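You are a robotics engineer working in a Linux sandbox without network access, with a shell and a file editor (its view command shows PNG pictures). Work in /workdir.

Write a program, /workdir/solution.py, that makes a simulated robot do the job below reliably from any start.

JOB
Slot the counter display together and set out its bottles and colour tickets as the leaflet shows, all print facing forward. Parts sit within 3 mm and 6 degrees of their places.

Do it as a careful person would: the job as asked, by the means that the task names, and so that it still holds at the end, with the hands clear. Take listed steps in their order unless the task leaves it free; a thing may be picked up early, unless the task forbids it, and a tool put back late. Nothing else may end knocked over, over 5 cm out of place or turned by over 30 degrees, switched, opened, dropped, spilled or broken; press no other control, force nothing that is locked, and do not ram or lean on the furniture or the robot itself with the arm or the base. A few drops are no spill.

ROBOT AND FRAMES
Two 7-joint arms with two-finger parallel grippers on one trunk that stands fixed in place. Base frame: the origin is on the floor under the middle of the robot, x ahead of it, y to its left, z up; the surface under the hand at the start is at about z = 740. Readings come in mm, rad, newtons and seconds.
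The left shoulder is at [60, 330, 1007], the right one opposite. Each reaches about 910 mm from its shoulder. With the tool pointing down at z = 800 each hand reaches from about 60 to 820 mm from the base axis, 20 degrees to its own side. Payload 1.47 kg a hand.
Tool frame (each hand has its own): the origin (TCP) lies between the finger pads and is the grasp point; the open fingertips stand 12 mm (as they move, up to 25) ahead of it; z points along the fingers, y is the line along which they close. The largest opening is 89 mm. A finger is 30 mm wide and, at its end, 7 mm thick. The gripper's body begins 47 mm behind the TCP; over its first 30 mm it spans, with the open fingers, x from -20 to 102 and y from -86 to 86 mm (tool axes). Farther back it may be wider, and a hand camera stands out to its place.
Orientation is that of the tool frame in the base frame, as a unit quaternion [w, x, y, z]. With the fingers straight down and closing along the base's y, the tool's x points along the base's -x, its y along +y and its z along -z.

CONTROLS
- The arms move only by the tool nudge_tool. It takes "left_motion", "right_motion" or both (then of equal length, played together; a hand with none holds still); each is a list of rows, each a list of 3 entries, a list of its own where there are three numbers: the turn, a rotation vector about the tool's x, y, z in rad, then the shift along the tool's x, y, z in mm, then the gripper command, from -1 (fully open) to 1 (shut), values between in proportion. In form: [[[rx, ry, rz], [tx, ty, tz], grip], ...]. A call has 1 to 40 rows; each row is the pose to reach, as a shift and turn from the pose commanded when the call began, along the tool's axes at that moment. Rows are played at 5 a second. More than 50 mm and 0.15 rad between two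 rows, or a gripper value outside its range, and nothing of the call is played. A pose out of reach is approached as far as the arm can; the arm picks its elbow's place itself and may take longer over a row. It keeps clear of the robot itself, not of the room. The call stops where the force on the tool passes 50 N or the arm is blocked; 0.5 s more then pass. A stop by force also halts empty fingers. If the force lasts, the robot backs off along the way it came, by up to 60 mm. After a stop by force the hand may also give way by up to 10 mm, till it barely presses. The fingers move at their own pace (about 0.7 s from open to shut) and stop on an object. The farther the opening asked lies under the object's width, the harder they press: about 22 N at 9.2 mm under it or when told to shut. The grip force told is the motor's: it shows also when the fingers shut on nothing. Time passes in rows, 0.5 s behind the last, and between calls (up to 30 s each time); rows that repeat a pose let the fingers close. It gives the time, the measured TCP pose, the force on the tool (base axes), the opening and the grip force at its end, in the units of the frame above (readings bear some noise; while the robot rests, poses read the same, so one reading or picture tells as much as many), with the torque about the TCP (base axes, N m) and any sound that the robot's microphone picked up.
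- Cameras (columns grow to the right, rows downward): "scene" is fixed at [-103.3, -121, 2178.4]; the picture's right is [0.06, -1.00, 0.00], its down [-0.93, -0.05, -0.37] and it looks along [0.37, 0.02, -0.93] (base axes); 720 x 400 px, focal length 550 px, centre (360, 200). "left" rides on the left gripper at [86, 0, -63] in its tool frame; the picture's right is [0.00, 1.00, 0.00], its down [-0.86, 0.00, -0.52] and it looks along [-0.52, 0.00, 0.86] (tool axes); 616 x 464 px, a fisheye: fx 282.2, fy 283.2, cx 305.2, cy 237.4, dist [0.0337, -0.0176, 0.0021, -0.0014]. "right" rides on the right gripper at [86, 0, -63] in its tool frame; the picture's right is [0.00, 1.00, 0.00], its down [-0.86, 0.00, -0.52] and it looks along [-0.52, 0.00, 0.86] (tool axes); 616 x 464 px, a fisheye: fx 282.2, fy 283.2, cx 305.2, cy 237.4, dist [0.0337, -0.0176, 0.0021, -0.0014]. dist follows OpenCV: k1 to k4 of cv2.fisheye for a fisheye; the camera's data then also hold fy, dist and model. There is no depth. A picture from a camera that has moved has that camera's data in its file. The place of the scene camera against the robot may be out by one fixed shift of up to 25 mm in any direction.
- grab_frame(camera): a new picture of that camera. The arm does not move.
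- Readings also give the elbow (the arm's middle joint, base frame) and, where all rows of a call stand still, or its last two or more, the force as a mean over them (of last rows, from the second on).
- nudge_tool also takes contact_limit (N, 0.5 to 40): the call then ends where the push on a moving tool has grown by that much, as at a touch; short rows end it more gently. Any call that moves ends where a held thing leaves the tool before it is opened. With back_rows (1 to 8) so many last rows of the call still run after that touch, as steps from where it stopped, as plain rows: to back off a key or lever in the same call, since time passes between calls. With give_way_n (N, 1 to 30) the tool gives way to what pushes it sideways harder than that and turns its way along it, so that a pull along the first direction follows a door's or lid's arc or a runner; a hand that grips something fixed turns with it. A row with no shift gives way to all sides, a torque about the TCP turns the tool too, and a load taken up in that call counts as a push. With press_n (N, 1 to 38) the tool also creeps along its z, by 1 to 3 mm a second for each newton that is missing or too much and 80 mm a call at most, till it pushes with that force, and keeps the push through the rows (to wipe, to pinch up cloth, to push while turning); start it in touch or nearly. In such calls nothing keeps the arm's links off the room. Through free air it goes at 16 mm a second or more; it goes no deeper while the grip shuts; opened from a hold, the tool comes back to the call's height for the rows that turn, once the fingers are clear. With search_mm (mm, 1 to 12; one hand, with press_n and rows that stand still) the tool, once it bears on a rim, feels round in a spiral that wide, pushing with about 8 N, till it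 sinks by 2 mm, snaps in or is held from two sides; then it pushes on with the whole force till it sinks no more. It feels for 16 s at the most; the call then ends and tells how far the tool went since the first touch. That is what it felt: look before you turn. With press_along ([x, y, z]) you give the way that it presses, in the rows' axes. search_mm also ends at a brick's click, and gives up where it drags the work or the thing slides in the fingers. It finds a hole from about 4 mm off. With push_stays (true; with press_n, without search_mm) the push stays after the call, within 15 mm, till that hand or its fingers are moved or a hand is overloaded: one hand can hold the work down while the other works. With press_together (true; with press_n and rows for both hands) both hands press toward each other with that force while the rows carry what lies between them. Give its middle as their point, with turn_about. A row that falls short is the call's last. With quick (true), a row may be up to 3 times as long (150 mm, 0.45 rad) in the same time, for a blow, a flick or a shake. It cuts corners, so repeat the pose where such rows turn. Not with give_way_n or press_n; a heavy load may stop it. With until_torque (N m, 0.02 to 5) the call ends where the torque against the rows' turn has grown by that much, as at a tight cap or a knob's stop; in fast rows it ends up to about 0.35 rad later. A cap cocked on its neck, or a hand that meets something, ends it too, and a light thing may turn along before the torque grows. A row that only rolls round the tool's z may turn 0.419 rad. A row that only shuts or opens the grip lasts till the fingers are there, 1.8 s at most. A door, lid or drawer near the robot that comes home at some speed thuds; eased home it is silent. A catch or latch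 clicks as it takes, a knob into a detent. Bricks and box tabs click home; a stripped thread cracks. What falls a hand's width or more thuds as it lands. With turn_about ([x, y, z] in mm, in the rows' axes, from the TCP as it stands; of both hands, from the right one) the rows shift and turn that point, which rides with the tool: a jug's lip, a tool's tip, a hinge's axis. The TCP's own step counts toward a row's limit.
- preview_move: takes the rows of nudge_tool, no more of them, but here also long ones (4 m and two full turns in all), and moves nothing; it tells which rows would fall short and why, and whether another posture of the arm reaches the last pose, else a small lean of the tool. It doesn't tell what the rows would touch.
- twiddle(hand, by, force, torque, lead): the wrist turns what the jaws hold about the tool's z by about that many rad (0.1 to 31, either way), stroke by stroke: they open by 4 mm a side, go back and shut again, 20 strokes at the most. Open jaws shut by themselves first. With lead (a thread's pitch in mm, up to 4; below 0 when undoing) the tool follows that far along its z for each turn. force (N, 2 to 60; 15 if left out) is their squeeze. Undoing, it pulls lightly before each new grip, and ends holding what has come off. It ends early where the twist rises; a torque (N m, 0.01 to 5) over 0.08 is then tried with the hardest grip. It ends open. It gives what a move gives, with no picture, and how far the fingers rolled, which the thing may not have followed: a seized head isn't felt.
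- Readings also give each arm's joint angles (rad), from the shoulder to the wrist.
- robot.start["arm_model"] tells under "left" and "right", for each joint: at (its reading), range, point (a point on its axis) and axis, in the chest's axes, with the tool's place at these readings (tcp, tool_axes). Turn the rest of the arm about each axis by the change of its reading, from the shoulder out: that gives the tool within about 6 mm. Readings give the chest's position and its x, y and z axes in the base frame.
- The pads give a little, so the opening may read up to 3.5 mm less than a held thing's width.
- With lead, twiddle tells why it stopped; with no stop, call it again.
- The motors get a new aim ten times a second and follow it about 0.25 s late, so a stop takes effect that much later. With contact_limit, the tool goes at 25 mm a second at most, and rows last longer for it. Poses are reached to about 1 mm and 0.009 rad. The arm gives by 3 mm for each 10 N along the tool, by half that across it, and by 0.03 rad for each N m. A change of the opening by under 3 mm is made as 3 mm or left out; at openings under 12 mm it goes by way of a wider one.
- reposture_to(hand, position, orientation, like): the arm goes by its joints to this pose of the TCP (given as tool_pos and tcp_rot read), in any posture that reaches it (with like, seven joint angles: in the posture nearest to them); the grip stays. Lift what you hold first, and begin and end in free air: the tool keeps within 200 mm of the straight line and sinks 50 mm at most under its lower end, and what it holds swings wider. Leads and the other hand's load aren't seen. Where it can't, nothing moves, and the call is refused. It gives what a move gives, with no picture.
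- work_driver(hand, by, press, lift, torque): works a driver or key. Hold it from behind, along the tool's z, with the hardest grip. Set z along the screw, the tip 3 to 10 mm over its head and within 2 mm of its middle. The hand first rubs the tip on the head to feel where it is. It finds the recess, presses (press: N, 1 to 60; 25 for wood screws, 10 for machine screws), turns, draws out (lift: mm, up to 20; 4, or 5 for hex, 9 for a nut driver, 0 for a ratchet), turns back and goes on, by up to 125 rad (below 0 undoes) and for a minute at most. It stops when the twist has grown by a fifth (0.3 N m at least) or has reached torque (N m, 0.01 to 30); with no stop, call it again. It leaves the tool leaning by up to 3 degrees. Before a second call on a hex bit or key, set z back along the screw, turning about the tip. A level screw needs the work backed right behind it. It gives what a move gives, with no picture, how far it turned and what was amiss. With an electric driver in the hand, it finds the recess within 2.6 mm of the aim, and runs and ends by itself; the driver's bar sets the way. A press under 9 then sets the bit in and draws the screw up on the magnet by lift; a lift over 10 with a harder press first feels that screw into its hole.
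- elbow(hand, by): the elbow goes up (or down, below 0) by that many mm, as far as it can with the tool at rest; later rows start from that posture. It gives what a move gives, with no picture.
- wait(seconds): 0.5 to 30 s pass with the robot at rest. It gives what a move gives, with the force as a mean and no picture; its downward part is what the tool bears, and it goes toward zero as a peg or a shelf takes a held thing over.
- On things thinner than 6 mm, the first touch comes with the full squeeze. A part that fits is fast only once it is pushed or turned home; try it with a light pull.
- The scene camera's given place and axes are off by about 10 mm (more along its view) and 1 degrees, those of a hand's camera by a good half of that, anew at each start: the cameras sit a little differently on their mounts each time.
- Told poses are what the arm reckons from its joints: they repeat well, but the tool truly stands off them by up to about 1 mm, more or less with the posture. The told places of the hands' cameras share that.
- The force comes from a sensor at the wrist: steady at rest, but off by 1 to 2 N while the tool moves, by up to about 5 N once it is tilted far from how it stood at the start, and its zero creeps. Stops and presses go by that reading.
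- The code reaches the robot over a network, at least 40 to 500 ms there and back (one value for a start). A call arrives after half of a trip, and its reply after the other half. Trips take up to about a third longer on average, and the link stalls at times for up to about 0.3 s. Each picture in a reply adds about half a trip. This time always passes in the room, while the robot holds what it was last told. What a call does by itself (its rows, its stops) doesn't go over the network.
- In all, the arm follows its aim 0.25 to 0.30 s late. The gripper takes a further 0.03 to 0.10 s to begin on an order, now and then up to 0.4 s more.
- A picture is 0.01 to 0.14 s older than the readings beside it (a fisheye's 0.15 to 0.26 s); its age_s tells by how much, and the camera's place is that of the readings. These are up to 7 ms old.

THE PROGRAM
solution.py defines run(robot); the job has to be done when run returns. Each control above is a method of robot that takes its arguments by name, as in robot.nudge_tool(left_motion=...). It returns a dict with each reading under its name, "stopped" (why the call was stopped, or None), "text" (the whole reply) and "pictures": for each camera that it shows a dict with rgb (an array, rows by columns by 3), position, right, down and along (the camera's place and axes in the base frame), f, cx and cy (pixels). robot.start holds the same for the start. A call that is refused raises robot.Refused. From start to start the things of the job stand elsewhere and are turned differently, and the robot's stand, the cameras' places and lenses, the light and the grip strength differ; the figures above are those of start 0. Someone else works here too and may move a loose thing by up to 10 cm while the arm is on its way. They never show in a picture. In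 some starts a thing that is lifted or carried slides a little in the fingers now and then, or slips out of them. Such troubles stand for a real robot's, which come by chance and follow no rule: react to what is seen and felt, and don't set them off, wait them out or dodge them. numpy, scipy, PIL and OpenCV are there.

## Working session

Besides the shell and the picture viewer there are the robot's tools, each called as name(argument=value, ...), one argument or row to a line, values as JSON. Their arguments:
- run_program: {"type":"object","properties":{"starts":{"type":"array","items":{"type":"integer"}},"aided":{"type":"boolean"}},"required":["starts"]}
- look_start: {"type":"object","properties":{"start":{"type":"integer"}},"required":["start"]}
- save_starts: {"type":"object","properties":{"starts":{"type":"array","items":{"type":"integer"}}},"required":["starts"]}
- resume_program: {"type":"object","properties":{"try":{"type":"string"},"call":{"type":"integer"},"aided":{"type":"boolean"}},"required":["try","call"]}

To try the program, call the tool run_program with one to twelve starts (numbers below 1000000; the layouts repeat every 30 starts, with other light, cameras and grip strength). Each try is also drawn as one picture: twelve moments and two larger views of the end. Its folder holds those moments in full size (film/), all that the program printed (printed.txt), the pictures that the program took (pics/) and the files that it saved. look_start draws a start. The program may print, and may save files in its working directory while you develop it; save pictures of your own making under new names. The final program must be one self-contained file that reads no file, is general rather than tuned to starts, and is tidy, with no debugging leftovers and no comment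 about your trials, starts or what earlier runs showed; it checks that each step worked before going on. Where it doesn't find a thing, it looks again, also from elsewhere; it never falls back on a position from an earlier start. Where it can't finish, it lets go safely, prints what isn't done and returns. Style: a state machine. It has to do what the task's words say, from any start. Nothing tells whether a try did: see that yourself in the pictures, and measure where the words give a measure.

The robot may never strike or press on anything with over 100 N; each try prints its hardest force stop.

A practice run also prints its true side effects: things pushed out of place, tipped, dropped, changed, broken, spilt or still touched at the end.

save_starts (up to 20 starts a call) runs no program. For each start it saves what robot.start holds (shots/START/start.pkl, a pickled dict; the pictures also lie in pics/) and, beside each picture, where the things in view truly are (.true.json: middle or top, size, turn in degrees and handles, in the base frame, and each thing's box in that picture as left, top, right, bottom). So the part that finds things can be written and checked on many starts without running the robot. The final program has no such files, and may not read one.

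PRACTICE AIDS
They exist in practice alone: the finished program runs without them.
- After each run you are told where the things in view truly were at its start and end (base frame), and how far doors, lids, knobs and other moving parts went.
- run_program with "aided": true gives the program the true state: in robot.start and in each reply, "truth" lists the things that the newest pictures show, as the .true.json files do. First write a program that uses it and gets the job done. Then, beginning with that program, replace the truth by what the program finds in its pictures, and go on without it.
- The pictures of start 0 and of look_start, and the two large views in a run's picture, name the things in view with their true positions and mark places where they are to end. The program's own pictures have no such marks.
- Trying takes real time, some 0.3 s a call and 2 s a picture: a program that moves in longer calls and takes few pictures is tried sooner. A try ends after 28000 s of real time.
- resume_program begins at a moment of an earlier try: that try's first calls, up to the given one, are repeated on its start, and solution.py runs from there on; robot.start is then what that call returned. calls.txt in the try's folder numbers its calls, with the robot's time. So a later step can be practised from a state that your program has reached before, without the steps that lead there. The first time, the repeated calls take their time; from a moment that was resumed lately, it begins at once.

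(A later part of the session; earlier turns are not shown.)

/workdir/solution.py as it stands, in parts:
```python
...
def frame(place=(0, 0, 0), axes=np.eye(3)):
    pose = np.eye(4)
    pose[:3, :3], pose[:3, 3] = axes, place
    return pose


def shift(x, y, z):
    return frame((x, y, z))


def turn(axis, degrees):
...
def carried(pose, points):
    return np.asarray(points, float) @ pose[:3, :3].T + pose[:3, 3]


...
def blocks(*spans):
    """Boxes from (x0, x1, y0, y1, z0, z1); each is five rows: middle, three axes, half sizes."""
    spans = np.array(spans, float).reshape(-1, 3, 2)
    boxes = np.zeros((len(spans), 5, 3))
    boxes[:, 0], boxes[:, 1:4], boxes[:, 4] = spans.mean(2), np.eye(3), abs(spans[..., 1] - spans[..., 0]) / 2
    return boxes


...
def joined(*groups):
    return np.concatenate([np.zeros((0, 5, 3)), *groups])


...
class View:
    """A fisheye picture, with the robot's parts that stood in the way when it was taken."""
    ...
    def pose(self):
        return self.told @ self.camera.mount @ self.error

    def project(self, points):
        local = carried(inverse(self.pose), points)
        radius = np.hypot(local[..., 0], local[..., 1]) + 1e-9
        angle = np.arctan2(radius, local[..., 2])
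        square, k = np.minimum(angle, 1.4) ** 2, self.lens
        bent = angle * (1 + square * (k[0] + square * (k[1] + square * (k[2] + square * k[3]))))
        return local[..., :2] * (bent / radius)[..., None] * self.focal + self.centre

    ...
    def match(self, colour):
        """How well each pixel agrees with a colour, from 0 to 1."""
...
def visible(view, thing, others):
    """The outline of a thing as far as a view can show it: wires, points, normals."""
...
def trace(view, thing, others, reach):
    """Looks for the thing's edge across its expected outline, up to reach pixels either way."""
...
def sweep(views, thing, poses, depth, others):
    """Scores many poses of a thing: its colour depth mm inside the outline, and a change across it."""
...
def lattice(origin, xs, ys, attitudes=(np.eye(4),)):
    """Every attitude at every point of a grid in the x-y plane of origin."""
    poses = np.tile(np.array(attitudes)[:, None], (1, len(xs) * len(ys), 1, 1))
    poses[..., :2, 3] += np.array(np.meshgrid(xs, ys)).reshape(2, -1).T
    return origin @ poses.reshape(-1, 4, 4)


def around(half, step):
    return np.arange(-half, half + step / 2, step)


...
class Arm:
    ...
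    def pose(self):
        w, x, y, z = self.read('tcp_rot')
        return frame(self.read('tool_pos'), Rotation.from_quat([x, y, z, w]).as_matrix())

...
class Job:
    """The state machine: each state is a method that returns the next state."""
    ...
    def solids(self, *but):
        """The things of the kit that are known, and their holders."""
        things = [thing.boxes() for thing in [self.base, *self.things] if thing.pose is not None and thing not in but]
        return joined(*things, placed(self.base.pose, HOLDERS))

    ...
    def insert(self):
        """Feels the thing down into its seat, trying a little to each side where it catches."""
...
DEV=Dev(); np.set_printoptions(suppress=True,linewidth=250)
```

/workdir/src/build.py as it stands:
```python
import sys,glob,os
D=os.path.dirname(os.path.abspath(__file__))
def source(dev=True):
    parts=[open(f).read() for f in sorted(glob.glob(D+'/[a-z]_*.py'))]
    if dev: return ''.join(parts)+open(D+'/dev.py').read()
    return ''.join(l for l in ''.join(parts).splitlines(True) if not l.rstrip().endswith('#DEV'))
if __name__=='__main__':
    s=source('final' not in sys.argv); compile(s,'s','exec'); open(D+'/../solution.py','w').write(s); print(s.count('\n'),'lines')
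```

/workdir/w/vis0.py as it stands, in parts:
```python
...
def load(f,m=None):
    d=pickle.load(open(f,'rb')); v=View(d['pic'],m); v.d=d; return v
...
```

```bash
cd /workdir; sed -n 1,290p src/e_job.py
```

```text
# ---------------------------------------------------------------- the job

# How far off a thing may be before it is fitted: shifts and turns in its own frame.
FIXED = np.array([.01, .01, .01, 1e-5, 1e-5, 1e-5])
LOOSE = np.array([4, 4, 4, .04, .04, .04])
RESTING = {'panel': (4, 1.5, .7, .04, .004, .01), 'strip': (1.5, 4, .7, .003, .04, .006),
           'tier': (5, 5, 1.5, .01, .005, .04), 'bottle': (5, 5, 1, .006, .006, .001),
           'ticket': (1.5, 4, .7, .01, .08, .04), 'lying': (1.5, 5, 5, .1, .03, .001)}
SEATED = {'panel': (.6, .6, .4, .025, .002, .005), 'tier': (.6, 1.5, .6, .003, .01, .004)}
HELD = np.array([4, .5, 4, .006, .05, .005])
MOST_TRIES = 7


def probes(ways, long):
    """Offsets (x, y, yaw in degrees) to try when a thing does not go in."""
    steps = []
    for size in (.7, 1.4, 2.1):
        steps += [(s * size, 0, 0) for s in (1, -1) if 'x' in ways] + [(0, s * size, 0) for s in (1, -1) if 'y' in ways]
        steps += [(0, 0, s * size / 2) for s in (1, -1) if long and 'x' in ways and size < 2]
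        steps += [(s * size * .8, t * size * .8, 0) for s in (1, -1) for t in (1, -1) if ways == 'xy' and size < 1]
    return np.array([(0, 0, 0)] + steps)


class Job:
    """The state machine: each state is a method that returns the next state."""

    def __init__(self, robot):
        self.link = Link(robot)
        self.left, self.right = self.arms = Arm(self.link, 'left'), Arm(self.link, 'right')
        self.base = Thing('base', 'base', base_shape(), 'white')
        self.things, self.places = [], []
        self.place, self.grasp, self.origin, self.target = None, None, None, None
        self.troubles, self.reviews = 0, 0
        panels = [self.add(Thing(f'{name} side panel', 'panel', panel_shape(), 'teal'), (PANEL_X, y, -12), [(12, 'xy')])
                  for name, y in (('left', SIDE), ('right', -SIDE))]
        for name, height, colour, x, top, notch in (
                ('middle rail', 32, 'green', -20.5, 46, 30), ('rear rail', 32, 'green', 39.5, 82, 66),
                ('front sign', 44, 'pink', -70, 46, 30), ('header sign', 160, 'pink', 66.5, 142, 113)):
            self.add(Thing(name, 'strip', strip_shape(height, colour), colour), (PANEL_X + x, 0, notch - 28),
                     [(top - notch + 16, 'y'), (top - notch, 'x')], panels, (x, 0, top))
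        self.sign, self.header = self.things[-2:]
        tiers = {colour: self.add(Thing(f'{colour} tier', 'tier', tier_shape(colour), colour), (PANEL_X + x, 0, step - 12),
                                  [(18, 'xy')], panels, (x, 0, step + 18))
                 for colour, x, step in (('cream', -37.5, 46), ('gold', 22.5, 82))}
        for size, radius, height, tier, x, z in (('tall', 18.5, 127, 'gold', 22.5, 82), ('small', 16, 104, 'cream', -37.5, 46)):
            for colour, y in zip(ORDER, COLUMNS):
                self.add(Thing(f'{size} {colour} bottle', 'bottle', bottle_shape(radius, height, colour), colour, 2 * radius),
                         (PANEL_X + x, y, z - POCKET_DEPTH), [(POCKET_DEPTH, 'xy')], [tiers[tier]])
        for colour, y in zip(ORDER, COLUMNS):
            self.add(Thing(f'{colour} ticket', 'ticket', ticket_shape(colour), colour), (TICKET_X, y, -TICKET_DEPTH),
                     [(TICKET_DEPTH, 'xy')])

    def add(self, thing, seat, *more):
        self.things.append(thing)
        self.places.append(Place(thing, shift(*seat), *more))
        return thing

    def run(self):
        state = self.raise_arms
        while state:
            DEV.state(self, state)  #DEV
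            try:
                state = state()
            except Trouble as trouble:
                print(f'trouble: {trouble}')
                DEV.note('TROUBLE', trouble)  #DEV
                self.troubles += 1
                state = self.recover if self.troubles < 60 else self.stop

    # ---- the room

    def other(self, arm):
        return self.right if arm is self.left else self.left

    def solids(self, *but):
        """The things of the kit that are known, and their holders."""
        things = [thing.boxes() for thing in [self.base, *self.things] if thing.pose is not None and thing not in but]
        return joined(*things, placed(self.base.pose, HOLDERS))

    def obstacles(self, *but):
        """What a hand must keep clear of; the unknown counts as filled."""
        robot = blocks((-200, 135, -420, 420, 600, 1080))
        if self.base.pose is None:
            return blocks((150, 1200, -900, 900, 700, 1010), (-900, 1200, -900, -520, 0, 1600))
        room, held = [MAT, TABLE, WALL, LEAFLET, CLOTH], [arm.load for arm in self.arms]
        if any(thing.pose is None and thing.kind == 'bottle' for thing in self.things) and self.place is None:
            room.append(blocks((-247, 450, -678, 680, TABLE_Z, 125)))
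        if self.header.pose is None:
            room.append(blocks((-40, 130, 140, 440, TABLE_Z, 145)))
        return joined(self.solids(*but, *held), placed(self.base.pose, joined(*room)))

    def body(self, arm):
        return joined(arm.boxes(), *([arm.load.boxes()] if arm.load else []))

    def travel(self, arm, goal, opening=None):
        """Takes a hand to a pose, sending the other one home if it is free and in the way."""
        other, wide = self.other(arm), max(arm.read('opening'), opening or 0)
        legs = arm.route(goal, joined(self.obstacles(), grown(self.body(other), 20)), wide)
        if not legs and not other.load and apart(other.pose, other.rest)[0] > 10:
            self.go_home(other)
            return self.travel(arm, goal, opening)
        if not legs:
            raise Trouble(f'the {arm.name} hand has no clear way')
        arm.asked_opening = opening or arm.asked_opening
        arm.follow(legs)

    def go_home(self, arm):
        legs = arm.route(arm.rest, joined(self.obstacles(), grown(self.body(self.other(arm)), 5)))
        if not legs:
            raise Trouble(f'the {arm.name} hand has no clear way back')
        arm.follow(legs)
        if arm.swivel() > 45 and not arm.load:
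            arm.straighten(arm.rest)

    # ---- looking

    def snap(self, *arms):
        self.link.call('wait', seconds=.5)
        robot = joined(*[arm.boxes() for arm in self.arms])
        views = [View(self.link.call('grab_frame', camera=arm.name)['pictures'][arm.name], arm.camera, robot) for arm in arms]
        DEV.views(views)  #DEV
        return views

    def look(self, arm, focus, azimuth, slope, distance, roll=None):
        """A picture of the focus from about the wished direction, in a list that is empty if there is no way there."""
        obstacles, blockers = joined(self.obstacles(), grown(self.body(self.other(arm)), 20)), self.other(arm).boxes()[12:]
        tried = 0
        for pose in viewpoints(arm, focus, azimuth, slope, distance, roll)[:400]:
            if arm.gap(pose, obstacles) >= 22 and not hidden(carried(pose, CAMERA_PLACE), np.array([focus]), blockers)[0]:
                legs, tried = arm.route(pose, obstacles), tried + 1
                if legs:
                    arm.follow(legs)
                    return self.snap(arm)
                if tried > 5:
                    break
        return []

    def tour(self, arm, sights):
        """Pictures of points of the base's frame, each given with its direction and distance."""
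        if apart(self.other(arm).pose, self.other(arm).rest)[0] > 10:
            self.go_home(self.other(arm))
        views = [view for point, *how in sights for view in self.look(arm, carried(self.base.pose, point), *how)]
        return views

    def ground(self, xs, ys):
        """Points of a grid in the base's frame, each on whatever is there to lie on."""
        points = lattice(np.eye(4), xs, ys)[:, :3, 3] + [0, 0, TABLE_Z]
        for boxes, height in ((MAT, MAT_Z), (self.base.shape.boxes, 0)):
            points[inside(points * [1, 1, 0] + boxes[0, 0] * [0, 0, 1], boxes), 2] = height
        return points

    def scattered(self, thing, views, step, attitudes):
        """Poses all over the table in which the thing would show its colour."""
        points = self.ground(np.arange(-245, 300, step), np.arange(-660, 560, step))
        middle = carried(attitudes[0], thing.shape.middle)
        points = points[tinted(views, thing.colour, carried(self.base.pose, points + [0, 0, middle[2]]))]
        poses = np.tile(np.array(attitudes)[:, None], (1, len(points), 1, 1))
        poses[..., :3, 3] += points
        return self.base.pose @ poses.reshape(-1, 4, 4)

    def guesses(self, thing, views):
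        """Yields sets of poses that the thing may have, with their coarseness and their doubt."""
        doubt = RESTING[thing.kind]
        if thing.kind == 'bottle':
            yield self.scattered(thing, views, 4, [np.eye(4)]), 3.5, doubt
            lying = shift(0, 0, thing.diameter / 2) @ turn('y', 90) @ shift(0, 0, -thing.shape.height / 2)
            yield self.scattered(thing, views, 6, [turn('z', yaw) @ lying for yaw in range(0, 360, 12)]), 5, RESTING['lying']
        elif thing.kind == 'tier':
            yield self.scattered(thing, views, 7, [turn('z', yaw) for yaw in range(-90, 90, 4)]), 6, doubt
        else:
            holders, xs, ys, attitudes = {
                'panel': (PANEL_HOLDERS, around(30, 3), [0], [turn('x', lean) for lean in (-4, -2, 0, 2, 4)]),
                'strip': (STRIP_HOLDERS, [0], around(36, 3), [turn('y', lean) for lean in (-5, -3, -1.5, 0, 1.5, 3, 5)]),
                'ticket': (TICKET_HOLDERS, [0], around(8, 2), [turn('y', lean) for lean in (-6, 0, 6)])}[thing.kind]
            taken = [other.pose[:3, 3] for other in self.things if other.pose is not None and other.kind == thing.kind]
            for holder in (self.base.pose @ holder for holder in holders):
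                if not any((abs(carried(inverse(holder), foot)) < (max(xs) + 8, max(ys) + 8, 8)).all() for foot in taken):
                    yield lattice(holder, xs, ys, attitudes), 2, doubt

    def best_fit(self, thing, views, seeds, doubts, pivot=None):
        """Fits the thing from each seed, and leaves it at the best. Returns the share of outline found."""
        results, start = [], {other: other.pose for other in doubts}
        for seed in seeds:
            for other, pose in {**start, thing: seed}.items():
                other.pose = pose
            pivots = None if pivot is None else {thing: seed @ pivot}
            share, count = fit(views, doubts, self.solids, pivots=pivots)[thing]
            results.append((share * count / (count + 8), {other: other.pose for other in doubts}, [view.error for view in views]))
        share, poses, errors = max(results, key=lambda result: result[0], default=(0, start, []))
        for other, pose in poses.items():
            other.pose = pose
        for view, error in zip(views, errors):
            view.error = error
        return share

    def locate(self, thing, views):
        """Searches the views for a thing whose place is not known."""
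        found = []
        for poses, depth, doubt in self.guesses(thing, views):
            thing.pose, others = None, self.solids(thing)
            seeds = likeliest(views, thing, poses, depth, others, 3 if depth > 2 else 1)
            seeds = [seed for seed in seeds if clearance(placed(seed, thing.shape.core), others) > -5]
            found.append((self.best_fit(thing, views, seeds, {thing: np.array(doubt)}), thing.pose))
            thing.pose = None
            if found[-1][0] > .68:
                break
        share, pose = max(found, key=lambda result: result[0], default=(0, None))
        thing.pose = pose if share > .42 else None
        DEV.found(self, thing, [round(f[0], 2) for f in found])  #DEV

    def confirm(self, thing, views):
        """Measures again a thing that should be where it was. Returns the share of outline found."""
        doubt = np.array(RESTING[thing.kind if thing.pose[2, 2] > .7 else 'lying'], float)
        if abs(carried(inverse(self.base.pose), thing.pose[:3, 3])[2] - MAT_Z) > 4 and thing.kind != 'bottle':
            doubt = np.maximum(doubt, LOOSE / 2)
        return self.best_fit(thing, views, [thing.pose], {thing: doubt})

    def anchors(self):
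        """The base and the things that take the present one: they tie the views to the display."""
        return {self.base: FIXED, **{taker: np.array(SEATED[taker.kind]) for taker in self.place.takers}}

    # ---- states: getting ready

    def raise_arms(self):
        for arm in self.arms:
            arm.asked_opening = 30
            arm.go(raised(arm.pose, max(0, arm.rest[2, 3] - arm.pose[2, 3])), 20)
        for arm in self.arms:
            arm.straighten(arm.rest)
        return self.find_base

    def find_base(self):
        for arm, x, y in ((self.left, 580, 50), (self.right, 580, 50), (self.left, 480, 150), (self.right, 680, -100)):
            focus = np.array([x, y, 766.])
            views = self.look(arm, focus, arm.bearing(focus), 62, 420)
            poses = lattice(frame(focus), around(220, 10), around(260, 10), [turn('z', yaw) for yaw in around(18, 6)])
            results = []
            for seed in likeliest(views, self.base, poses, 9, joined(), 3) if views else ():
                self.base.pose = seed
                doubts = {self.base: np.array([15, 15, 6, .004, .004, .08])}
                results.append((fit(views, doubts, lambda thing: joined(), (12, 8, 5, 3, 2))[self.base][0], self.base.pose))
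            share, pose = max(results, key=lambda result: result[0], default=(0, None))
            DEV.note('base', [round(r[0], 2) for r in results])  #DEV
            self.base.pose = pose if share > .5 else None
            if self.base.pose is not None:
                return self.survey
            self.go_home(arm)
        print('the base was not found')
        return self.stop

    def survey(self):
        """Calibrates both cameras on the base, and finds every part."""
        close, wide = [], []
        for arm, sights in ((self.left, [((-160, 0, 0), -20, 52, 260), ((-60, 290, 0), 0, 52, 320), ((0, 290, 0), -30, 78, 340)]),
                            (self.right, [((-140, -60, 0), 30, 55, 280), ((20, -200, 50), 50, 45, 300),
                                          ((-90, -280, 20), 10, 80, 340), ((-20, -430, 0), -10, 68, 340)])):
            bearing = arm.bearing(self.base.pose[:3, 3])
            close += self.tour(arm, [((0, 0, 0), bearing, slope, distance, 180 - arm.side * roll) for slope, distance, roll in
                                     ((72, 270, -90), (55, 260, -10), (80, 300, 70), (55, 250, 130))])
            wide += self.tour(arm, sights)
        doubts = {self.base: np.array([8, 8, 5, .002, .002, .02])}
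        share, _ = fit(close + wide, doubts, lambda thing: joined(), (14, 9, 6, 4), mounts=True)[self.base]
        fit(close + wide, doubts, lambda thing: joined(), (3, 2), mounts=True)
        for thing in self.things:
            self.locate(thing, wide)
        share, _ = fit(close + wide, doubts, self.solids, (2.5, 2), mounts=True)[self.base]
        DEV.calibrated(self, share, close, wide)  #DEV
        if share < .6:
            raise Trouble('the cameras do not agree on the base')
        return self.search

    def search(self):
        """Looks for what is missing, from further places each time."""
        right = [((-90, -280, 20), 10, 78, 340), ((-30, -450, 0), -10, 70, 330), ((-120, -60, 0), 30, 62, 300)]
        left = [((-90, 280, 0), 0, 75, 340), ((40, 300, 0), -10, 58, 320), ((-120, 40, 0), -30, 62, 300)]
        far = [((200, 250, 0), -10, 60, 300), ((180, 0, 0), -30, 62, 320), ((60, 480, 0), 20, 65, 320)]
        views = []
        rounds = [(self.right, right), (self.left, left), (self.left, far), (self.right, [((150, -150, 0), 20, 65, 320), ((0, 0, 0), 40, 70, 320)])]
        missing = [thing for thing in self.things if thing.pose is None and not thing.given_up]
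        if missing and missing[0].kind in ('strip', 'tier'):
            rounds = rounds[1:3] + rounds[::3]
        for arm, sights in rounds:
            if missing:
                views = views[-3:] + self.tour(arm, sights)
            for thing in missing:
                self.locate(thing, views)
            missing = [thing for thing in missing if thing.pose is None]
        for thing in missing:
```

```bash
cd /workdir; sed -n 290,550p src/e_job.py
```

```text
        for thing in missing:
            print(f'the {thing.name} was not found')
            thing.given_up = True
        return self.choose

    # ---- states: one thing

    def choose(self):
        """Takes up the next step of the leaflet, or what has to come before it."""
        todo = [place for place in self.places if not place.thing.done and not place.thing.given_up
                and all(taker.done for taker in place.takers)]
        if not todo:
            return self.review
        if todo[0].thing.pose is None:
            return self.search
        alike = [place for place in todo if place.takers == todo[0].takers and place.thing.kind == 'bottle' and place.thing.pose is not None]
        place = min(alike, key=lambda place: place.thing.pose[2, 2] < .7, default=todo[0])
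        place.tries += 1
        if place.tries > MOST_TRIES:
            place.thing.given_up = True
            return self.choose
        if place.thing is self.sign and self.header.pose is not None and clearance(self.sign.boxes(), self.header.boxes(), 60) < 60:
            self.place = Place(self.header, STRIP_HOLDERS[0], [(10, 'x')], final=False)
        elif place.thing.kind == 'bottle' and place.thing.pose[2, 2] < .7:
            self.place = self.standing_room(place.thing)
        else:
            self.place = place
        self.variant = (place.tries - 1) // 3
        return self.approach

    def standing_room(self, bottle):
        """A free spot on the mat where a lying bottle can be stood up."""
        others = self.obstacles(bottle)
        spots = [shift(x, y, MAT_Z) for x in range(-170, 91, 40) for y in range(-400, 401, 40) if abs(y) > 200]
        spots = [spot for spot in spots if clearance(placed(self.base.pose @ spot, bottle.shape.boxes), self.solids(bottle), 45) >= 45]
        for spot in sorted(spots, key=lambda spot: np.linalg.norm(carried(self.base.pose @ spot, (0, 0, 0)) - bottle.middle()))[:40]:
            if plan_grasp(self.arms, bottle, self.base.pose @ spot, 0, others):
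                return Place(bottle, spot, [], final=False)
        raise Trouble(f'there is no way to stand the {bottle.name} up')

    def approach(self):
        """Brings a hand over the thing and makes sure that it is still there."""
        thing = self.place.thing
        self.grasp = grasp = plan_grasp(self.arms, thing, self.place.goal(self.base), self.place.depth, self.obstacles(thing), self.variant)
        hover = None if grasp is None else perch(grasp.arm, grasp.taking(thing), 50, self.obstacles(), grasp.opening, 10)
        if hover is None:
            raise Trouble(f'there is no way to grasp the {thing.name}')
        arm, other = grasp.arm, self.other(grasp.arm)
        poses = grasp.taking(thing), grasp.giving(self.place.goal(self.base))
        if min(clearance(arm.boxes(pose), other.boxes(), 70) for pose in poses) < 70 or other.swivel() > 90:
            self.go_home(other)
        if arm.swivel() > 90:
            self.go_home(arm)
        self.travel(arm, hover, grasp.opening)
        views, before = self.snap(arm), thing.pose
        share = self.confirm(thing, views)
        DEV.fitted(self, 'hover', views, [thing], share, before)  #DEV
        if share < .4:
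            thing.pose = None
            return self.search
        return self.take if apart(thing.pose, before)[0] < 8 else self.approach

    def take(self):
        thing, grasp, arm = self.place.thing, self.grasp, self.grasp.arm
        pose = grasp.taking(thing)
        if arm.feel(arm.eased(raised(pose, 32)), 4, 5) or arm.feel(raised(pose, 12), 3, 4) or arm.feel(pose, 3, 3):
            raise Trouble(f'the fingers met something on their way to the {thing.name}')
        arm.set_fingers(0, pose)
        DEV.note('closed', arm.read('opening'), grasp.width, arm.read('wrist_force'))  #DEV
        if abs(arm.read('opening') - grasp.width + 1) > 3.5:
            arm.set_fingers(grasp.opening)
            raise Trouble(f'the fingers did not close on the {thing.name} as they should')
        self.origin, others = thing.pose, self.solids(thing)
        lift = next((height for height in range(14, 70, 6) if clearance(placed(raised(thing.pose, height), thing.shape.boxes), others) > 3), 14)
        arm.load, arm.grip, arm.width = thing, grasp.grip, arm.read('opening')
        if arm.feel(raised(pose, lift), 10, 4):
            raise Trouble(f'the {thing.name} does not come free')
        return self.carry

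    def carry(self):
        arm, place = self.grasp.arm, self.place
        self.target = place.goal(self.base) @ turn('z', self.grasp.spin)
        hover = perch(arm, self.target @ arm.grip, place.depth + 28, self.obstacles(), None, 9)
        if hover is None:
            raise Trouble(f'there is no room over the place of the {place.thing.name}')
        self.travel(arm, hover)
        if arm.feel(arm.eased(raised(self.target @ arm.grip, place.depth + 18)), 3, 4):
            raise Trouble(f'the {place.thing.name} met something over its place')
        return self.align

    def measure_held(self, views):
        """Fits the thing in the fingers, where it may have slid, together with its takers."""
        arm, thing = self.grasp.arm, self.place.thing
        pads = arm.pose @ shift(0, 0, tip_length(arm.width) - 10)
        slides = [pads @ shift(x, 0, z) @ turn('y', angle) @ inverse(pads) @ thing.pose
                  for x in around(16, 4) for z in around(16, 4) for angle in around(12, 3)]
        seeds = [thing.pose] + likeliest(views, thing, np.array(slides), 3, self.solids(thing), 1)
        before = thing.pose  #DEV
        share = self.best_fit(thing, views, seeds, {**self.anchors(), thing: HELD}, inverse(thing.pose) @ pads)
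        DEV.fitted(self, 'held', views, [thing, *self.anchors()], share, before)  #DEV
        return share

    def align(self):
        """The free hand looks at the thing and its place from two sides."""
        arm, place, watcher = self.grasp.arm, self.place, self.other(self.grasp.arm)
        focus = carried(self.target, (0, 0, place.depth + 12))
        distance = {'panel': 230, 'bottle': 220, 'ticket': 180}.get(place.thing.kind, 270)
        wishes = sorted((-20 * watcher.side, -72 * watcher.side), key=lambda azimuth: abs(wrapped(azimuth - watcher.bearing(focus))))
        views = [view for azimuth in wishes for view in self.look(watcher, focus, azimuth, 36, distance)]
        views += self.snap(arm) if place.thing.kind not in ('panel', 'strip') else []
        if self.measure_held(views) < .35:
            place.thing.pose = arm.pose @ inverse(arm.grip)
            raise Trouble(f'the {place.thing.name} is not seen in the fingers')
        arm.grip = inverse(place.thing.pose) @ arm.pose
        self.target = place.goal(self.base) @ turn('z', self.grasp.spin)
        return self.insert

    def level(self):
        """The held thing's height over its seat."""
        return self.place.thing.pose[2, 3] - self.target[2, 3]

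    def lower(self, height, offset, force, step):
        """Steers the held thing's foot to a height over its seat. Returns whether it met something."""
        arm = self.grasp.arm
        wanted = raised(self.target, height) @ shift(offset[0], offset[1], 0)
        axes = (turn('z', offset[2]) @ self.target @ arm.grip)[:3, :3]
        turning = frame(axes=axes @ arm.asked_axes.T if apart(frame(axes=axes), frame(axes=arm.asked_axes))[1] > .01 else np.eye(3))
        lever = carried(turning, arm.pose[:3, 3] - self.place.thing.pose[:3, 3])
        met = arm.feel(frame(wanted[:3, 3] + lever, axes), force, step)
        DEV.lowered(self, height, offset, met)  #DEV
        return met

    def insert(self):
        """Feels the thing down into its seat, trying a little to each side where it catches."""
        arm, place, offset = self.grasp.arm, self.place, np.zeros(3)
        arm.settle(raised(self.target @ arm.grip, place.depth + 9))
        marks = [(place.depth + 5, 2)]
        for height, _ in [*place.stages, (0, '')]:
            marks += [(height + 2, 2.5), (height - 2.5, .9)]
        for height, step in marks:
            if height < self.level() and self.lower(height, offset, 2.5, step) and self.level() > 1.6:
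                caught = self.level()
                ways = min(place.stages or [(0, 'xy')], key=lambda stage: abs(stage[0] - caught))[1]
                for probe in probes(ways, place.thing.kind in ('strip', 'tier')):
                    if probe.any():
                        self.lower(caught + 1.8, offset, 8, 2)
                        self.lower(caught + 1.2, offset + probe, 8, 2)
                    if not self.lower(caught - 3, offset + probe, 2.5 if probe.any() else 4, .9) or self.level() < max(1.6, caught - 2):
                        offset = offset + probe
                        break
                else:
                    raise Trouble(f'the {place.thing.name} does not go in')
        if self.level() > 1.6 and self.lower(-2.5, offset, 4, .9) and self.level() > 1.6:
            raise Trouble(f'the {place.thing.name} does not go down')
        return self.release

    def release(self):
        """Lets go once a picture shows the thing in its seat."""
        arm, place, thing = self.grasp.arm, self.place, self.place.thing
        if place.entry:
            aside = carried(inverse(self.base.pose @ place.seat), thing.pose[:3, 3])[1]
            if abs(aside) > 1:
                arm.feel(shift(*self.base.pose[:3, 1] * -aside) @ frame(arm.pose[:3, 3], arm.asked_axes), 3, 1)
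        views = self.snap(self.other(arm))
        if self.measure_held(views) > .4:
            ends = carried(inverse(self.target) @ thing.pose, thing.shape.boxes[:, 0])[:, 2] - thing.shape.boxes[:, 0, 2]
            if ends.max() > 3:
                arm.grip = inverse(thing.pose) @ arm.pose
                raise Trouble(f'the {thing.name} is not down in its seat')
        others, here = self.obstacles(), frame(arm.pose[:3, 3], arm.asked_axes)
        room = [(min(1.5, clearance(arm.boxes(shift(-back, 0, 0) @ here, arm.width + more), others)) - back / 9, more, back)
                for more in (5.5, 8) + (11,) * (thing.kind != 'tier') for back in (0, 1.5)]
        _, more, back = max(room)
        arm.load, here = None, shift(-back, 0, 0) @ here
        arm.set_fingers(arm.width + more, here)
        return self.withdraw

    def withdraw(self):
        arm = self.grasp.arm
        here = frame(arm.pose[:3, 3], arm.asked_axes)
        arm.feel(raised(here, 16), 6, 4)
        hover = perch(arm, here, 45, self.obstacles(), None, 10)
        if hover is None or arm.feel(arm.eased(raised(here, 34)), 6, 5) or arm.feel(hover, 6, 5):
            raise Trouble(f'the {arm.name} hand does not come clear')
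        return self.inspect

    def inspect(self):
        """Checks that the thing stays where it belongs."""
        place, thing = self.place, self.place.thing
        views, before = self.snap(*self.arms), thing.pose
        seeds = likeliest(views, thing, np.array([raised(self.target, height) for height in np.arange(0, place.depth + 4, 3)]), 2.5, self.solids(thing), 1)
        share = self.best_fit(thing, views, [self.target, *seeds], {**self.anchors(), thing: LOOSE / 2})
        DEV.fitted(self, 'inspect', views, [thing, *self.anchors()], share, before)  #DEV
        if share < .35:
            thing.pose = None
            return self.search
        distance, angle = place.misfit(self.base)
        DEV.note('misfit', round(distance, 2), round(angle, 2))  #DEV
        thing.done = place.final and distance < 2.8 and angle < 5.5
        return self.choose

    # ---- states: trouble and the end

    def recover(self):
        """Gets the hands into free air, and goes on from what is then in them."""
        if self.base.pose is None or self.place is None:
            return self.raise_arms
        for arm in self.arms:
            if arm.load and not arm.holds():
                arm.load.pose, arm.load = None, None
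                arm.set_fingers(arm.width + 8)
            for _ in range(5):
                higher = arm.eased(raised(arm.pose, 18))
                if arm.gap(arm.pose, self.obstacles()) > 8 or arm.feel(higher, 8, 4):
                    break
        if self.grasp and self.grasp.arm.load:
            self.place.tries += 1
            return self.carry if self.place.tries <= MOST_TRIES else self.put_back
        for arm in self.arms:
            self.go_home(arm)
        return self.choose

    def put_back(self):
        """Returns a thing that will not go in to where it came from."""
        thing, arm = self.place.thing, self.grasp.arm
        if not self.place.final:
            return self.stop
        depth = 0 if thing.kind in ('bottle', 'tier') else 10
        self.place = Place(thing, inverse(self.base.pose) @ self.origin, [(depth, 'xy')] * bool(depth), final=False)
        self.grasp.spin = 0
        return self.carry

    def review(self):
        """Looks the whole display over once more."""
        return self.stop

    def stop(self):
        for arm in self.arms:
            try:
                if arm.load:
                    arm.feel(raised(arm.pose, -150), 3, 4)
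                    arm.load = None
                    arm.set_fingers(arm.width + 10)
                    arm.feel(raised(arm.pose, 60), 8, 5)
                self.go_home(arm)
            except Trouble as trouble:
                print(f'trouble: {trouble}')
        undone = [thing.name for thing in self.things if not thing.done]
        print('not done: ' + ', '.join(undone) if undone else 'the display is complete')
        DEV.finish(self)  #DEV
        return None


def run(robot):
    Job(robot).run()
```

```bash
cd /workdir; python src/build.py; cat w/tr.py; python - <<'E'
import pickle
s=pickle.load(open('shots/0/start.pkl','rb'))
print(s.keys()); print({k:(v if k!='rgb' else v.shape) for k,v in s['pictures']['left'].items()})
print(s['arm_model']['left'].keys(), s['arm_model']['left']['point'][0], s['chest position'])
E
head -c 1200 shots/0/pics/*scene.true.json
```

```text
1523 lines
import json,pickle
def truth(i):
    out=[]
    for c in ('scene','left','right'):
        for t in json.load(open(f'/workdir/shots/{i}/pics/000_{c}.true.json'))['things']:
            t={k:v for k,v in t.items() if k!='box'}
            if t not in out: out.append(t)
    return out
if __name__=='__main__':
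  for i in range(30):
    s=pickle.load(open(f'/workdir/shots/{i}/start.pkl','rb'))
    T=truth(i)
    ab={'stepped side panel':'P','tall header sign':'H','low front sign':'F','cross rail':'R','cream display tier':'C','gold display tier':'G','small dummy bottle':'s','tall dummy bottle':'t'}
    T.sort(key=lambda t:'PHFRCGst'.find(ab.get(t['name'],'?')))
    print(i,len(T),' '.join(f"{ab.get(t['name'],t['name'])}({t['centre'][0]:.0f},{t['centre'][1]:.0f},{t['centre'][2]:.0f}"+(f",y{t['yaw']:.0f}" if t['name'][-6:]!='bottle' or t['tilt']>5 else '')+(f",T{t['tilt']}" if t['tilt'] else '')+")" for t in T))
dict_keys(['stopped', 'text', 'clock', 'left_tool_pos', 'left_tcp_rot', 'left_wrist_force', 'left_ft_torque', 'left_opening', 'left_finger_force', 'left_joint angles', 'left_elbow', 'right_tool_pos', 'right_tcp_rot', 'right_wrist_force', 'right_ft_torque', 'right_opening', 'right_finger_force', 'right_joint angles', 'right_elbow', 'chest position', 'chest axes', 'pictures', 'arm_model'])
{'position': array([ 415. ,   86.5, 1115.7]), 'right': array([-7.0e-04,  1.0e+00,  2.6e-03]), 'down': array([ 8.564e-01, -8.000e-04,  5.162e-01]), 'along': array([ 0.5162,  0.0026, -0.8564]), 'f': 282.2, 'cx': 305.2, 'cy': 237.4, 'fy': 283.2, 'dist': array([ 0.0337, -0.0176,  0.0021, -0.0014]), 'model': 'fisheye', 'age_s': 0.219, 'rgb': (464, 616, 3)}
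dict_keys(['at', 'range', 'point', 'axis', 'slides', 'tcp', 'tool_axes']) [60.0, 330.0, 0.0] [-0.1, -0.1, 1007.2]
{"time_s": 0.0, "things": [{"name": "stepped side panel", "centre": [552.0, -175.0, 819.0], "size": [6.0, 160.0, 142.0], "yaw": -90.0, "tilt": 0, "foot_top_z": [748.0, 890.0], "box": [389, 121, 395, 194]}, {"name": "stepped side panel", "centre": [552.0, -221.0, 819.0], "size": [6.0, 160.0, 142.0], "yaw": -90.0, "tilt": 0, "foot_top_z": [748.0, 890.0], "box": [405, 176, 409, 192]}, {"name": "tall header sign", "centre": [625.0, 285.0, 828.0], "size": [248.0, 4.0, 160.0], "yaw": -90.0, "tilt": 2, "foot_top_z": [748.0, 908.0], "box": [194, 111, 274, 142]}, {"name": "low front sign", "centre": [590.0, 285.0, 770.0], "size": [248.0, 4.0, 44.0], "yaw": -90.0, "tilt": 0, "foot_top_z": [748.0, 792.0], "box": [211, 143, 270, 154]}, {"name": "cross rail", "centre": [552.0, 285.0, 764.0], "size": [248.0, 4.0, 32.0], "yaw": -90.0, "tilt": 0, "foot_top_z": [748.0, 779.0], "box": [207, 157, 275, 166]}, {"name": "cross rail", "centre": [514.0, 285.0, 764.0], "size": [248.0, 4.0, 32.0], "yaw": -90.0, "tilt": 0, "foot_top_z": [748.0, 779.0], "box": [195, 169, 273, 177]}, {"name": "cream display tier", "centre": [448.0, 285.0, 754.0], "size": [248.0, 50.0, 12.0], "yaw": -90.0, "tilt": 0, "foot_top_
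```

run_program(
  starts=[0],
  aided=true,
)

```text
start 0: the program ran to its end; ended at 39 s after 22 calls; force stops 0; side effects: none; picture: runs/012_start0/film.png
truly, at the start (base frame, mm): stepped side panel middle [552.0, -175.0, 819.0], turned -90.0 degrees; stepped side panel middle [552.0, -221.0, 819.0], turned -90.0 degrees; tall header sign middle [625.0, 285.0, 828.0], turned -90.0 degrees; low front sign middle [590.0, 285.0, 770.0], turned -90.0 degrees; cross rail middle [552.0, 285.0, 764.0], turned -90.0 degrees; cross rail middle [514.0, 285.0, 764.0], turned -90.0 degrees; cream display tier middle [448.0, 285.0, 754.0], turned -90.0 degrees; small dummy bottle middle [436.0, -205.0, 800.0], turned 144.0 degrees; small dummy bottle middle [358.0, -181.0, 800.0], turned -90.0 degrees; small dummy bottle middle [499.0, -267.0, 800.0], turned 12.0 degrees; small dummy bottle middle [334.0, -17.0, 800.0], turned 128.0 degrees; gold display tier middle [366.0, 285.0, 754.0], turned -90.0 degrees; tall dummy bottle middle [409.0, -408.0, 812.0], turned -12.0 degrees; tall dummy bottle middle [626.0, -328.0, 812.0], turned -16.0 degrees; tall dummy bottle middle [490.0, -390.0, 812.0], turned 96.0 degrees; tall dummy bottle middle [348.0, -301.0, 812.0], turned -115.0 degrees
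truly, at the end (base frame, mm): stepped side panel middle [552.0, -175.0, 819.0], turned -90.0 degrees; stepped side panel middle [552.0, -221.0, 819.0], turned -90.0 degrees; tall header sign middle [625.0, 285.0, 828.0], turned -90.0 degrees; low front sign middle [590.0, 285.0, 770.0], turned -90.0 degrees; cross rail middle [552.0, 285.0, 764.0], turned -90.0 degrees; cross rail middle [514.0, 285.0, 764.0], turned -90.0 degrees; cream display tier middle [448.0, 285.0, 754.0], turned -90.0 degrees; small dummy bottle middle [436.0, -205.0, 800.0], turned 144.0 degrees; small dummy bottle middle [358.0, -181.0, 800.0], turned -90.0 degrees; small dummy bottle middle [499.0, -267.0, 800.0], turned 12.0 degrees; small dummy bottle middle [334.0, -17.0, 800.0], turned 128.0 degrees; gold display tier middle [366.0, 285.0, 754.0], turned -90.0 degrees; tall dummy bottle middle [409.0, -408.0, 812.0], turned -12.0 degrees; tall dummy bottle middle [626.0, -328.0, 812.0], turned -16.0 degrees; tall dummy bottle middle [490.0, -390.0, 812.0], turned 96.0 degrees; tall dummy bottle middle [348.0, -301.0, 812.0], turned -115.0 degrees
the base was not found
not done: left side panel, right side panel, middle rail, rear rail, front sign, header sign, cream tier, gold tier, tall amber bottle, tall blue bottle, tall white bottle, tall black bottle, small amber bottle, small blue bottle, small white bottle, small black bottle, amber ticket, blue ticket, white ticket, black ticket
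```

```bash
cd /workdir; cat runs/012_start0/log.txt; cat runs/012_start0/calls.log | cut -c1-260; ls runs/012_start0 runs/012_start0/pics; cat runs/012_start0/calls.txt | cut -c1-150
```

```text
   1.4 #1 begin
  10.5 #7 base []
  17.8 #11 base []
  25.3 #15 base []
  32.8 #19 base []
  36.4 #20 == stop  real 36
  38.6 #22 END ['left side panel', 'right side panel', 'middle rail', 'rear rail', 'front sign', 'header sign', 'cream tier', 'gold tier', 'tall amber bottle', 'tall blue bottle', 'tall white bottle', 'tall black bottle', 'small amber bottle', 'small blue bottle', 'small white bottle', 'small black bottle', 'amber ticket', 'blue ticket', 'white ticket', 'black ticket'] troubles 0 pics 4 real 37
1 1.4 nudge_tool left 3 None [501.3, 87.0, 1092.1] [0.126, 0.101, 0.405, 1.571, -0.04, 1.478, -2.608] [135.2, 300.0, 1294.0] F [-0.3, -0.1, 0.0] [0.01, -0.04, 0.01] 29.6 None
2 2.9 nudge_tool right 4 None [407.5, -218.9, 1092.1] [1.374, -0.604, -0.763, 2.04, -0.405, 1.56, -2.431] [69.0, -468.9, 1269.9] F [0.1, 0.1, 0.0] [0.0, 0.01, 0.0] 29.6 None
3 4.9 reposture_to left 0 None [389.5, 280.0, 1092.0] [0.166, -0.485, -0.01, 2.14, -0.007, 1.487, -1.758] [-29.1, 345.1, 1291.1] F [0.1, 0.1, 0.3] [-0.02, 0.01, 0.0] 29.6 None
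4 7.2 reposture_to right 0 None [389.7, -279.9, 1091.9] [0.169, -0.485, -0.012, 2.142, -0.009, 1.487, -1.761] [-29.0, -346.0, 1291.0] F [-0.2, 0.1, -0.1] [-0.02, -0.04, 0.0] 29.6 None
5 9.4 nudge_tool left 6 None [477.2, 185.9, 1072.3] [0.246, -0.075, -0.045, 1.827, 0.244, 1.473, -1.923] [90.2, 325.1, 1303.1] F [-0.3, 0.2, 0.2] [-0.02, -0.05, 0.02] 29.6 None
8 14.2 nudge_tool left 6 None [390.2, 281.1, 1092.7] [0.178, -0.483, -0.023, 2.136, -0.009, 1.489, -1.763] [-27.9, 347.1, 1291.1] F [0.2, 0.1, -0.1] [0.0, 0.03, 0.01] 29.6 None
9 16.6 nudge_tool right 7 None [434.0, -164.1, 1138.6] [0.239, -0.225, -0.11, 1.864, 0.497, 1.576, -1.712] [47.1, -338.9, 1304.1] F [0.0, -0.2, 0.2] [0.01, -0.01, -0.01] 29.6 None
12 21.5 nudge_tool right 7 None [390.0, -280.5, 1092.0] [0.185, -0.485, -0.024, 2.142, -0.014, 1.485, -1.759] [-28.0, -347.9, 1291.0] F [-0.3, 0.4, -0.1] [-0.06, -0.04, 0.0] 29.6 None
13 24.1 nudge_tool left 8 None [416.0, 308.3, 1073.2] [0.241, -0.265, -0.257, 1.986, 0.115, 1.599, -2.367] [36.0, 349.9, 1302.9] F [-0.2, 0.4, 0.4] [-0.04, -0.03, 0.02] 29.6 None
16 29.2 nudge_tool left 8 None [389.5, 279.3, 1091.9] [0.188, -0.483, -0.028, 2.14, -0.012, 1.489, -1.754] [-27.9, 347.9, 1291.2] F [0.1, 0.1, 0.0] [-0.02, 0.01, 0.0] 30.1 None
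17 31.6 nudge_tool right 7 None [545.7, -205.1, 1072.4] [0.197, 0.094, -0.072, 1.641, 0.265, 1.449, -1.742] [138.9, -318.1, 1294.0] F [-0.3, -0.1, -0.2] [0.02, -0.05, -0.01] 29.6 None
20 36.4 nudge_tool right 7 None [389.6, -280.5, 1092.2] [0.194, -0.489, -0.033, 2.143, -0.016, 1.485, -1.758] [-28.9, -349.1, 1289.9] F [0.2, 0.1, 0.0] [-0.01, 0.03, 0.0] 29.6 None
21 37.5 nudge_tool left 2 None [389.5, 280.4, 1091.8] [0.188, -0.485, -0.03, 2.14, -0.012, 1.489, -1.758] [-27.9, 347.9, 1291.2] F [0.1, -0.1, 0.3] [0.02, 0.01, 0.0] 29.6 None
22 38.6 nudge_tool right 2 None [390.0, -280.4, 1092.2] [0.194, -0.487, -0.033, 2.142, -0.014, 1.485, -1.758] [-29.0, -349.1, 1291.1] F [0.0, 0.2, -0.1] [-0.03, 0.0, 0.0] 29.6 None
runs/012_start0:
calls.log
calls.txt
film
film.png
log.txt
pics
printed.txt
solution.py

runs/012_start0/pics:
000_left.json
000_left.png
000_right.json
000_right.png
000_scene.json
000_scene.png
008_left.json
008_left.png
013_right.json
013_right.png
018_left.json
018_left.png
023_right.json
023_right.png
1 1.4 s nudge_tool
2 2.9 s nudge_tool
3 4.9 s reposture_to
4 7.2 s reposture_to
5 9.4 s nudge_tool
6 10.5 s wait
7 10.7 s grab_frame
8 14.2 s nudge_tool
9 16.6 s nudge_tool
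10 17.8 s wait
11 17.9 s grab_frame
12 21.5 s nudge_tool
13 24.1 s nudge_tool
14 25.3 s wait
15 25.4 s grab_frame
16 29.2 s nudge_tool
17 31.6 s nudge_tool
18 32.8 s wait
19 32.9 s grab_frame
20 36.4 s nudge_tool
21 37.5 s nudge_tool
22 38.6 s nudge_tool
```

```bash
cd /workdir; cat runs/012_start0/pics/008_left.json; cat > w/off.py <<'E'
"""offline helpers: S = solution namespace; pics(run); load(run, fNNN); overlay"""
import sys,glob,json,pickle,os,types,numpy as np,cv2
sys.path.insert(0,'/workdir/src'); import build
S=types.ModuleType('S'); exec(compile(build.source(True),'/workdir/solution.py','exec'),S.__dict__)
S.DEV.note=lambda *a: print(*a) if S.DEV.loud else None
S.DEV.loud=True; S.DEV.save=False
def rd(run):
    if os.path.isdir(str(run)): return run
    g=sorted(glob.glob(f'/workdir/runs/{run}*')) if '_' not in run else sorted(glob.glob('/workdir/runs/%s*start%s'%tuple(run.split('_'))))
    return g[0]
def pic(path):
    j=json.load(open(path[:-4]+'.json')); j=j.get('camera',j) if isinstance(j.get('camera'),dict) else j
    p={k:(np.array(v) if isinstance(v,list) else v) for k,v in j.items()}
    p['rgb']=cv2.imread(path)[...,::-1].copy(); p['hand']=path.split('_')[-1][:-4]; return p
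def picfiles(run): return [None]+[f for f in sorted(glob.glob(rd(run)+'/pics/*.png'),key=lambda f:int(os.path.basename(f).split('_')[0])) if not os.path.basename(f).startswith('000')]
class Fake:
    class Refused(Exception): pass
    def __init__(s,i=0): s.start=pickle.load(open(f'/workdir/shots/{i}/start.pkl','rb'))
def job(i=0): return S.Job(Fake(i))
def load(run,k):
    d=pickle.load(open(glob.glob(rd(run)+f'/f{k:03d}_*.pkl')[0],'rb')); J=job(); F=picfiles(run); V=[]
    J.link.reading={**J.link.reading,**d['reading']}
    for t in [J.base,*J.things]: t.pose=d['poses'][t.name]
    for v in d['views']:
        cam=getattr(J,v['hand']).camera; cam.mount=v['mount']; cam.balance=v['balance']
        p=pic(F[v['index']]); assert np.linalg.norm(p['position']-v['told'][:3,3])<.5,(p['position'],v['told'])
        w=S.View(p,cam,v['robot']); w.told=v['told']; w.error=v['error']; w.index=v['index']; w.raw=p['rgb']; V.append(w)
    J.by={t.name:t for t in [J.base,*J.things]}
    return J,V,[J.by[n] for n in d['things']],d
def overlay(v,things,solids,scale=2,crop=None,reach=2,edges=True,raw=False):
    img=np.clip(v.rgb*215,0,255).astype(np.uint8) if not raw else v.raw
    x0=y0=0
    if crop is not None:
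        x0,y0,x1,y1=[int(c) for c in crop]; pad=cv2.copyMakeBorder(img,400,400,400,400,0); img=pad[y0+400:y1+400,x0+400:x1+400]
    img=cv2.resize(img,None,fx=scale,fy=scale,interpolation=cv2.INTER_CUBIC)
    def P(p): return tuple(int(round(c*16)) for c in (p-[x0,y0]+.5)*scale-.5)
    for t in things:
        if t.pose is None: continue
        o=solids(t); w,pts,n=S.visible(v,t,o)
        if not len(w): continue
        _,local,_,seen,across=S.trace(v,t,o,reach)
        px=v.project(S.carried(t.pose,local)); good=abs(((seen-px)*across).sum(1))<1.1
        for p in v.project(pts):
            ok=len(px) and (np.linalg.norm(px[good]-p,axis=1)<.01).any()
            cv2.circle(img,P(p),int(16*(1 if scale<3 else 1.5)),(0,200,0) if ok else (255,0,0),-1,cv2.LINE_AA,4)
    return img
def focus(v,t,margin=25,size=None):
    p=v.project(S.carried(t.pose,t.shape.points.astype(float))); p=np.clip(p,0,[616,464]); c=(p.min(0)+p.max(0))/2; h=(size or (p.max(0)-p.min(0)).max()/2+margin)
    return [*(c-h),*(c+h)]
def upright(v,img):
    a=v.pose[:3,:3].T@[0,0,1]; b=v.pose[:3,:3].T@[1,0,0]
    d=a[:2] if np.hypot(*a[:2])>.35 else b[:2]
    k=int(round(np.degrees(np.arctan2(d[0],-d[1]))/90))%4
    return np.ascontiguousarray(np.rot90(img,k))
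def sheet(imgs,path='/workdir/w/a.png',cols=2):
    h=max(i.shape[0] for i in imgs); w=max(i.shape[1] for i in imgs); cols=min(cols,len(imgs)); rows=-(-len(imgs)//cols)
    out=np.zeros((rows*h,cols*w,3),np.uint8)
    for k,i in enumerate(imgs): out[k//cols*h:k//cols*h+i.shape[0],k%cols*w:k%cols*w+i.shape[1]]=i
    cv2.imwrite(path,out[...,::-1])
if __name__=='__main__':
    # off.py run f1 f2 ... : zoomed overlays of the first thing in each dump
    run=sys.argv[1]; imgs=[]; size=int(os.environ.get('SZ',520))
    for k in sys.argv[2:]:
        J,V,T,d=load(run,int(k))
        for v in V:
            if os.environ.get('FULL'): imgs.append(upright(v,overlay(v,T,J.solids,size/616))); continue
            c=focus(v,T[0]); imgs.append(upright(v,overlay(v,T,J.solids,size/(int(c[2])-int(c[0])),c)))
    sheet(imgs,cols=int(os.environ.get('COLS',3)))
E
cat > w/t2.py <<'E'
from off import *
J=job(); F=picfiles('012'); imgs=[]
for k in (1,2):
    p=pic(F[k]); arm=getattr(J,p['hand']); v=S.View(p,arm.camera,S.blocks((0,1,0,1,0,1)))
    focus_=np.array([580,50,766.])
    poses=S.lattice(S.frame(focus_),S.around(220,10),S.around(260,10),[S.turn('z',y) for y in S.around(18,6)])
    sc=np.concatenate([S.sweep([v],J.base,poses[i:i+3000],9,S.joined()) for i in range(0,len(poses),3000)])
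    print(sc.max(),poses[sc.argmax()][:3,3])
    J.base.pose=S.shift(532,-5,766)
    print(S.sweep([v],J.base,J.base.pose[None],9,S.joined()))
    imgs+=[overlay(v,[J.base],lambda t:S.joined(),1),np.dstack([v.match('white')*255]*3).astype(np.uint8)]
sheet(imgs)
E
cd w; python t2.py
```

```text
{"position": [443.3, 127.6, 1155.3], "right": [-0.868, 0.4966, 0.0002], "down": [0.4765, 0.8326, 0.2824], "along": [0.1401, 0.2453, -0.9593], "f": 282.2, "cx": 305.2, "cy": 237.4, "fy": 283.2, "dist": [0.0337, -0.0176, 0.0021, -0.0014], "model": "fisheye", "age_s": 0.198}0.4856174882075304 [520.   0. 766.]
[0.35195817]
0.4732410099012212 [530.   0. 766.]
[0.44180014]
```

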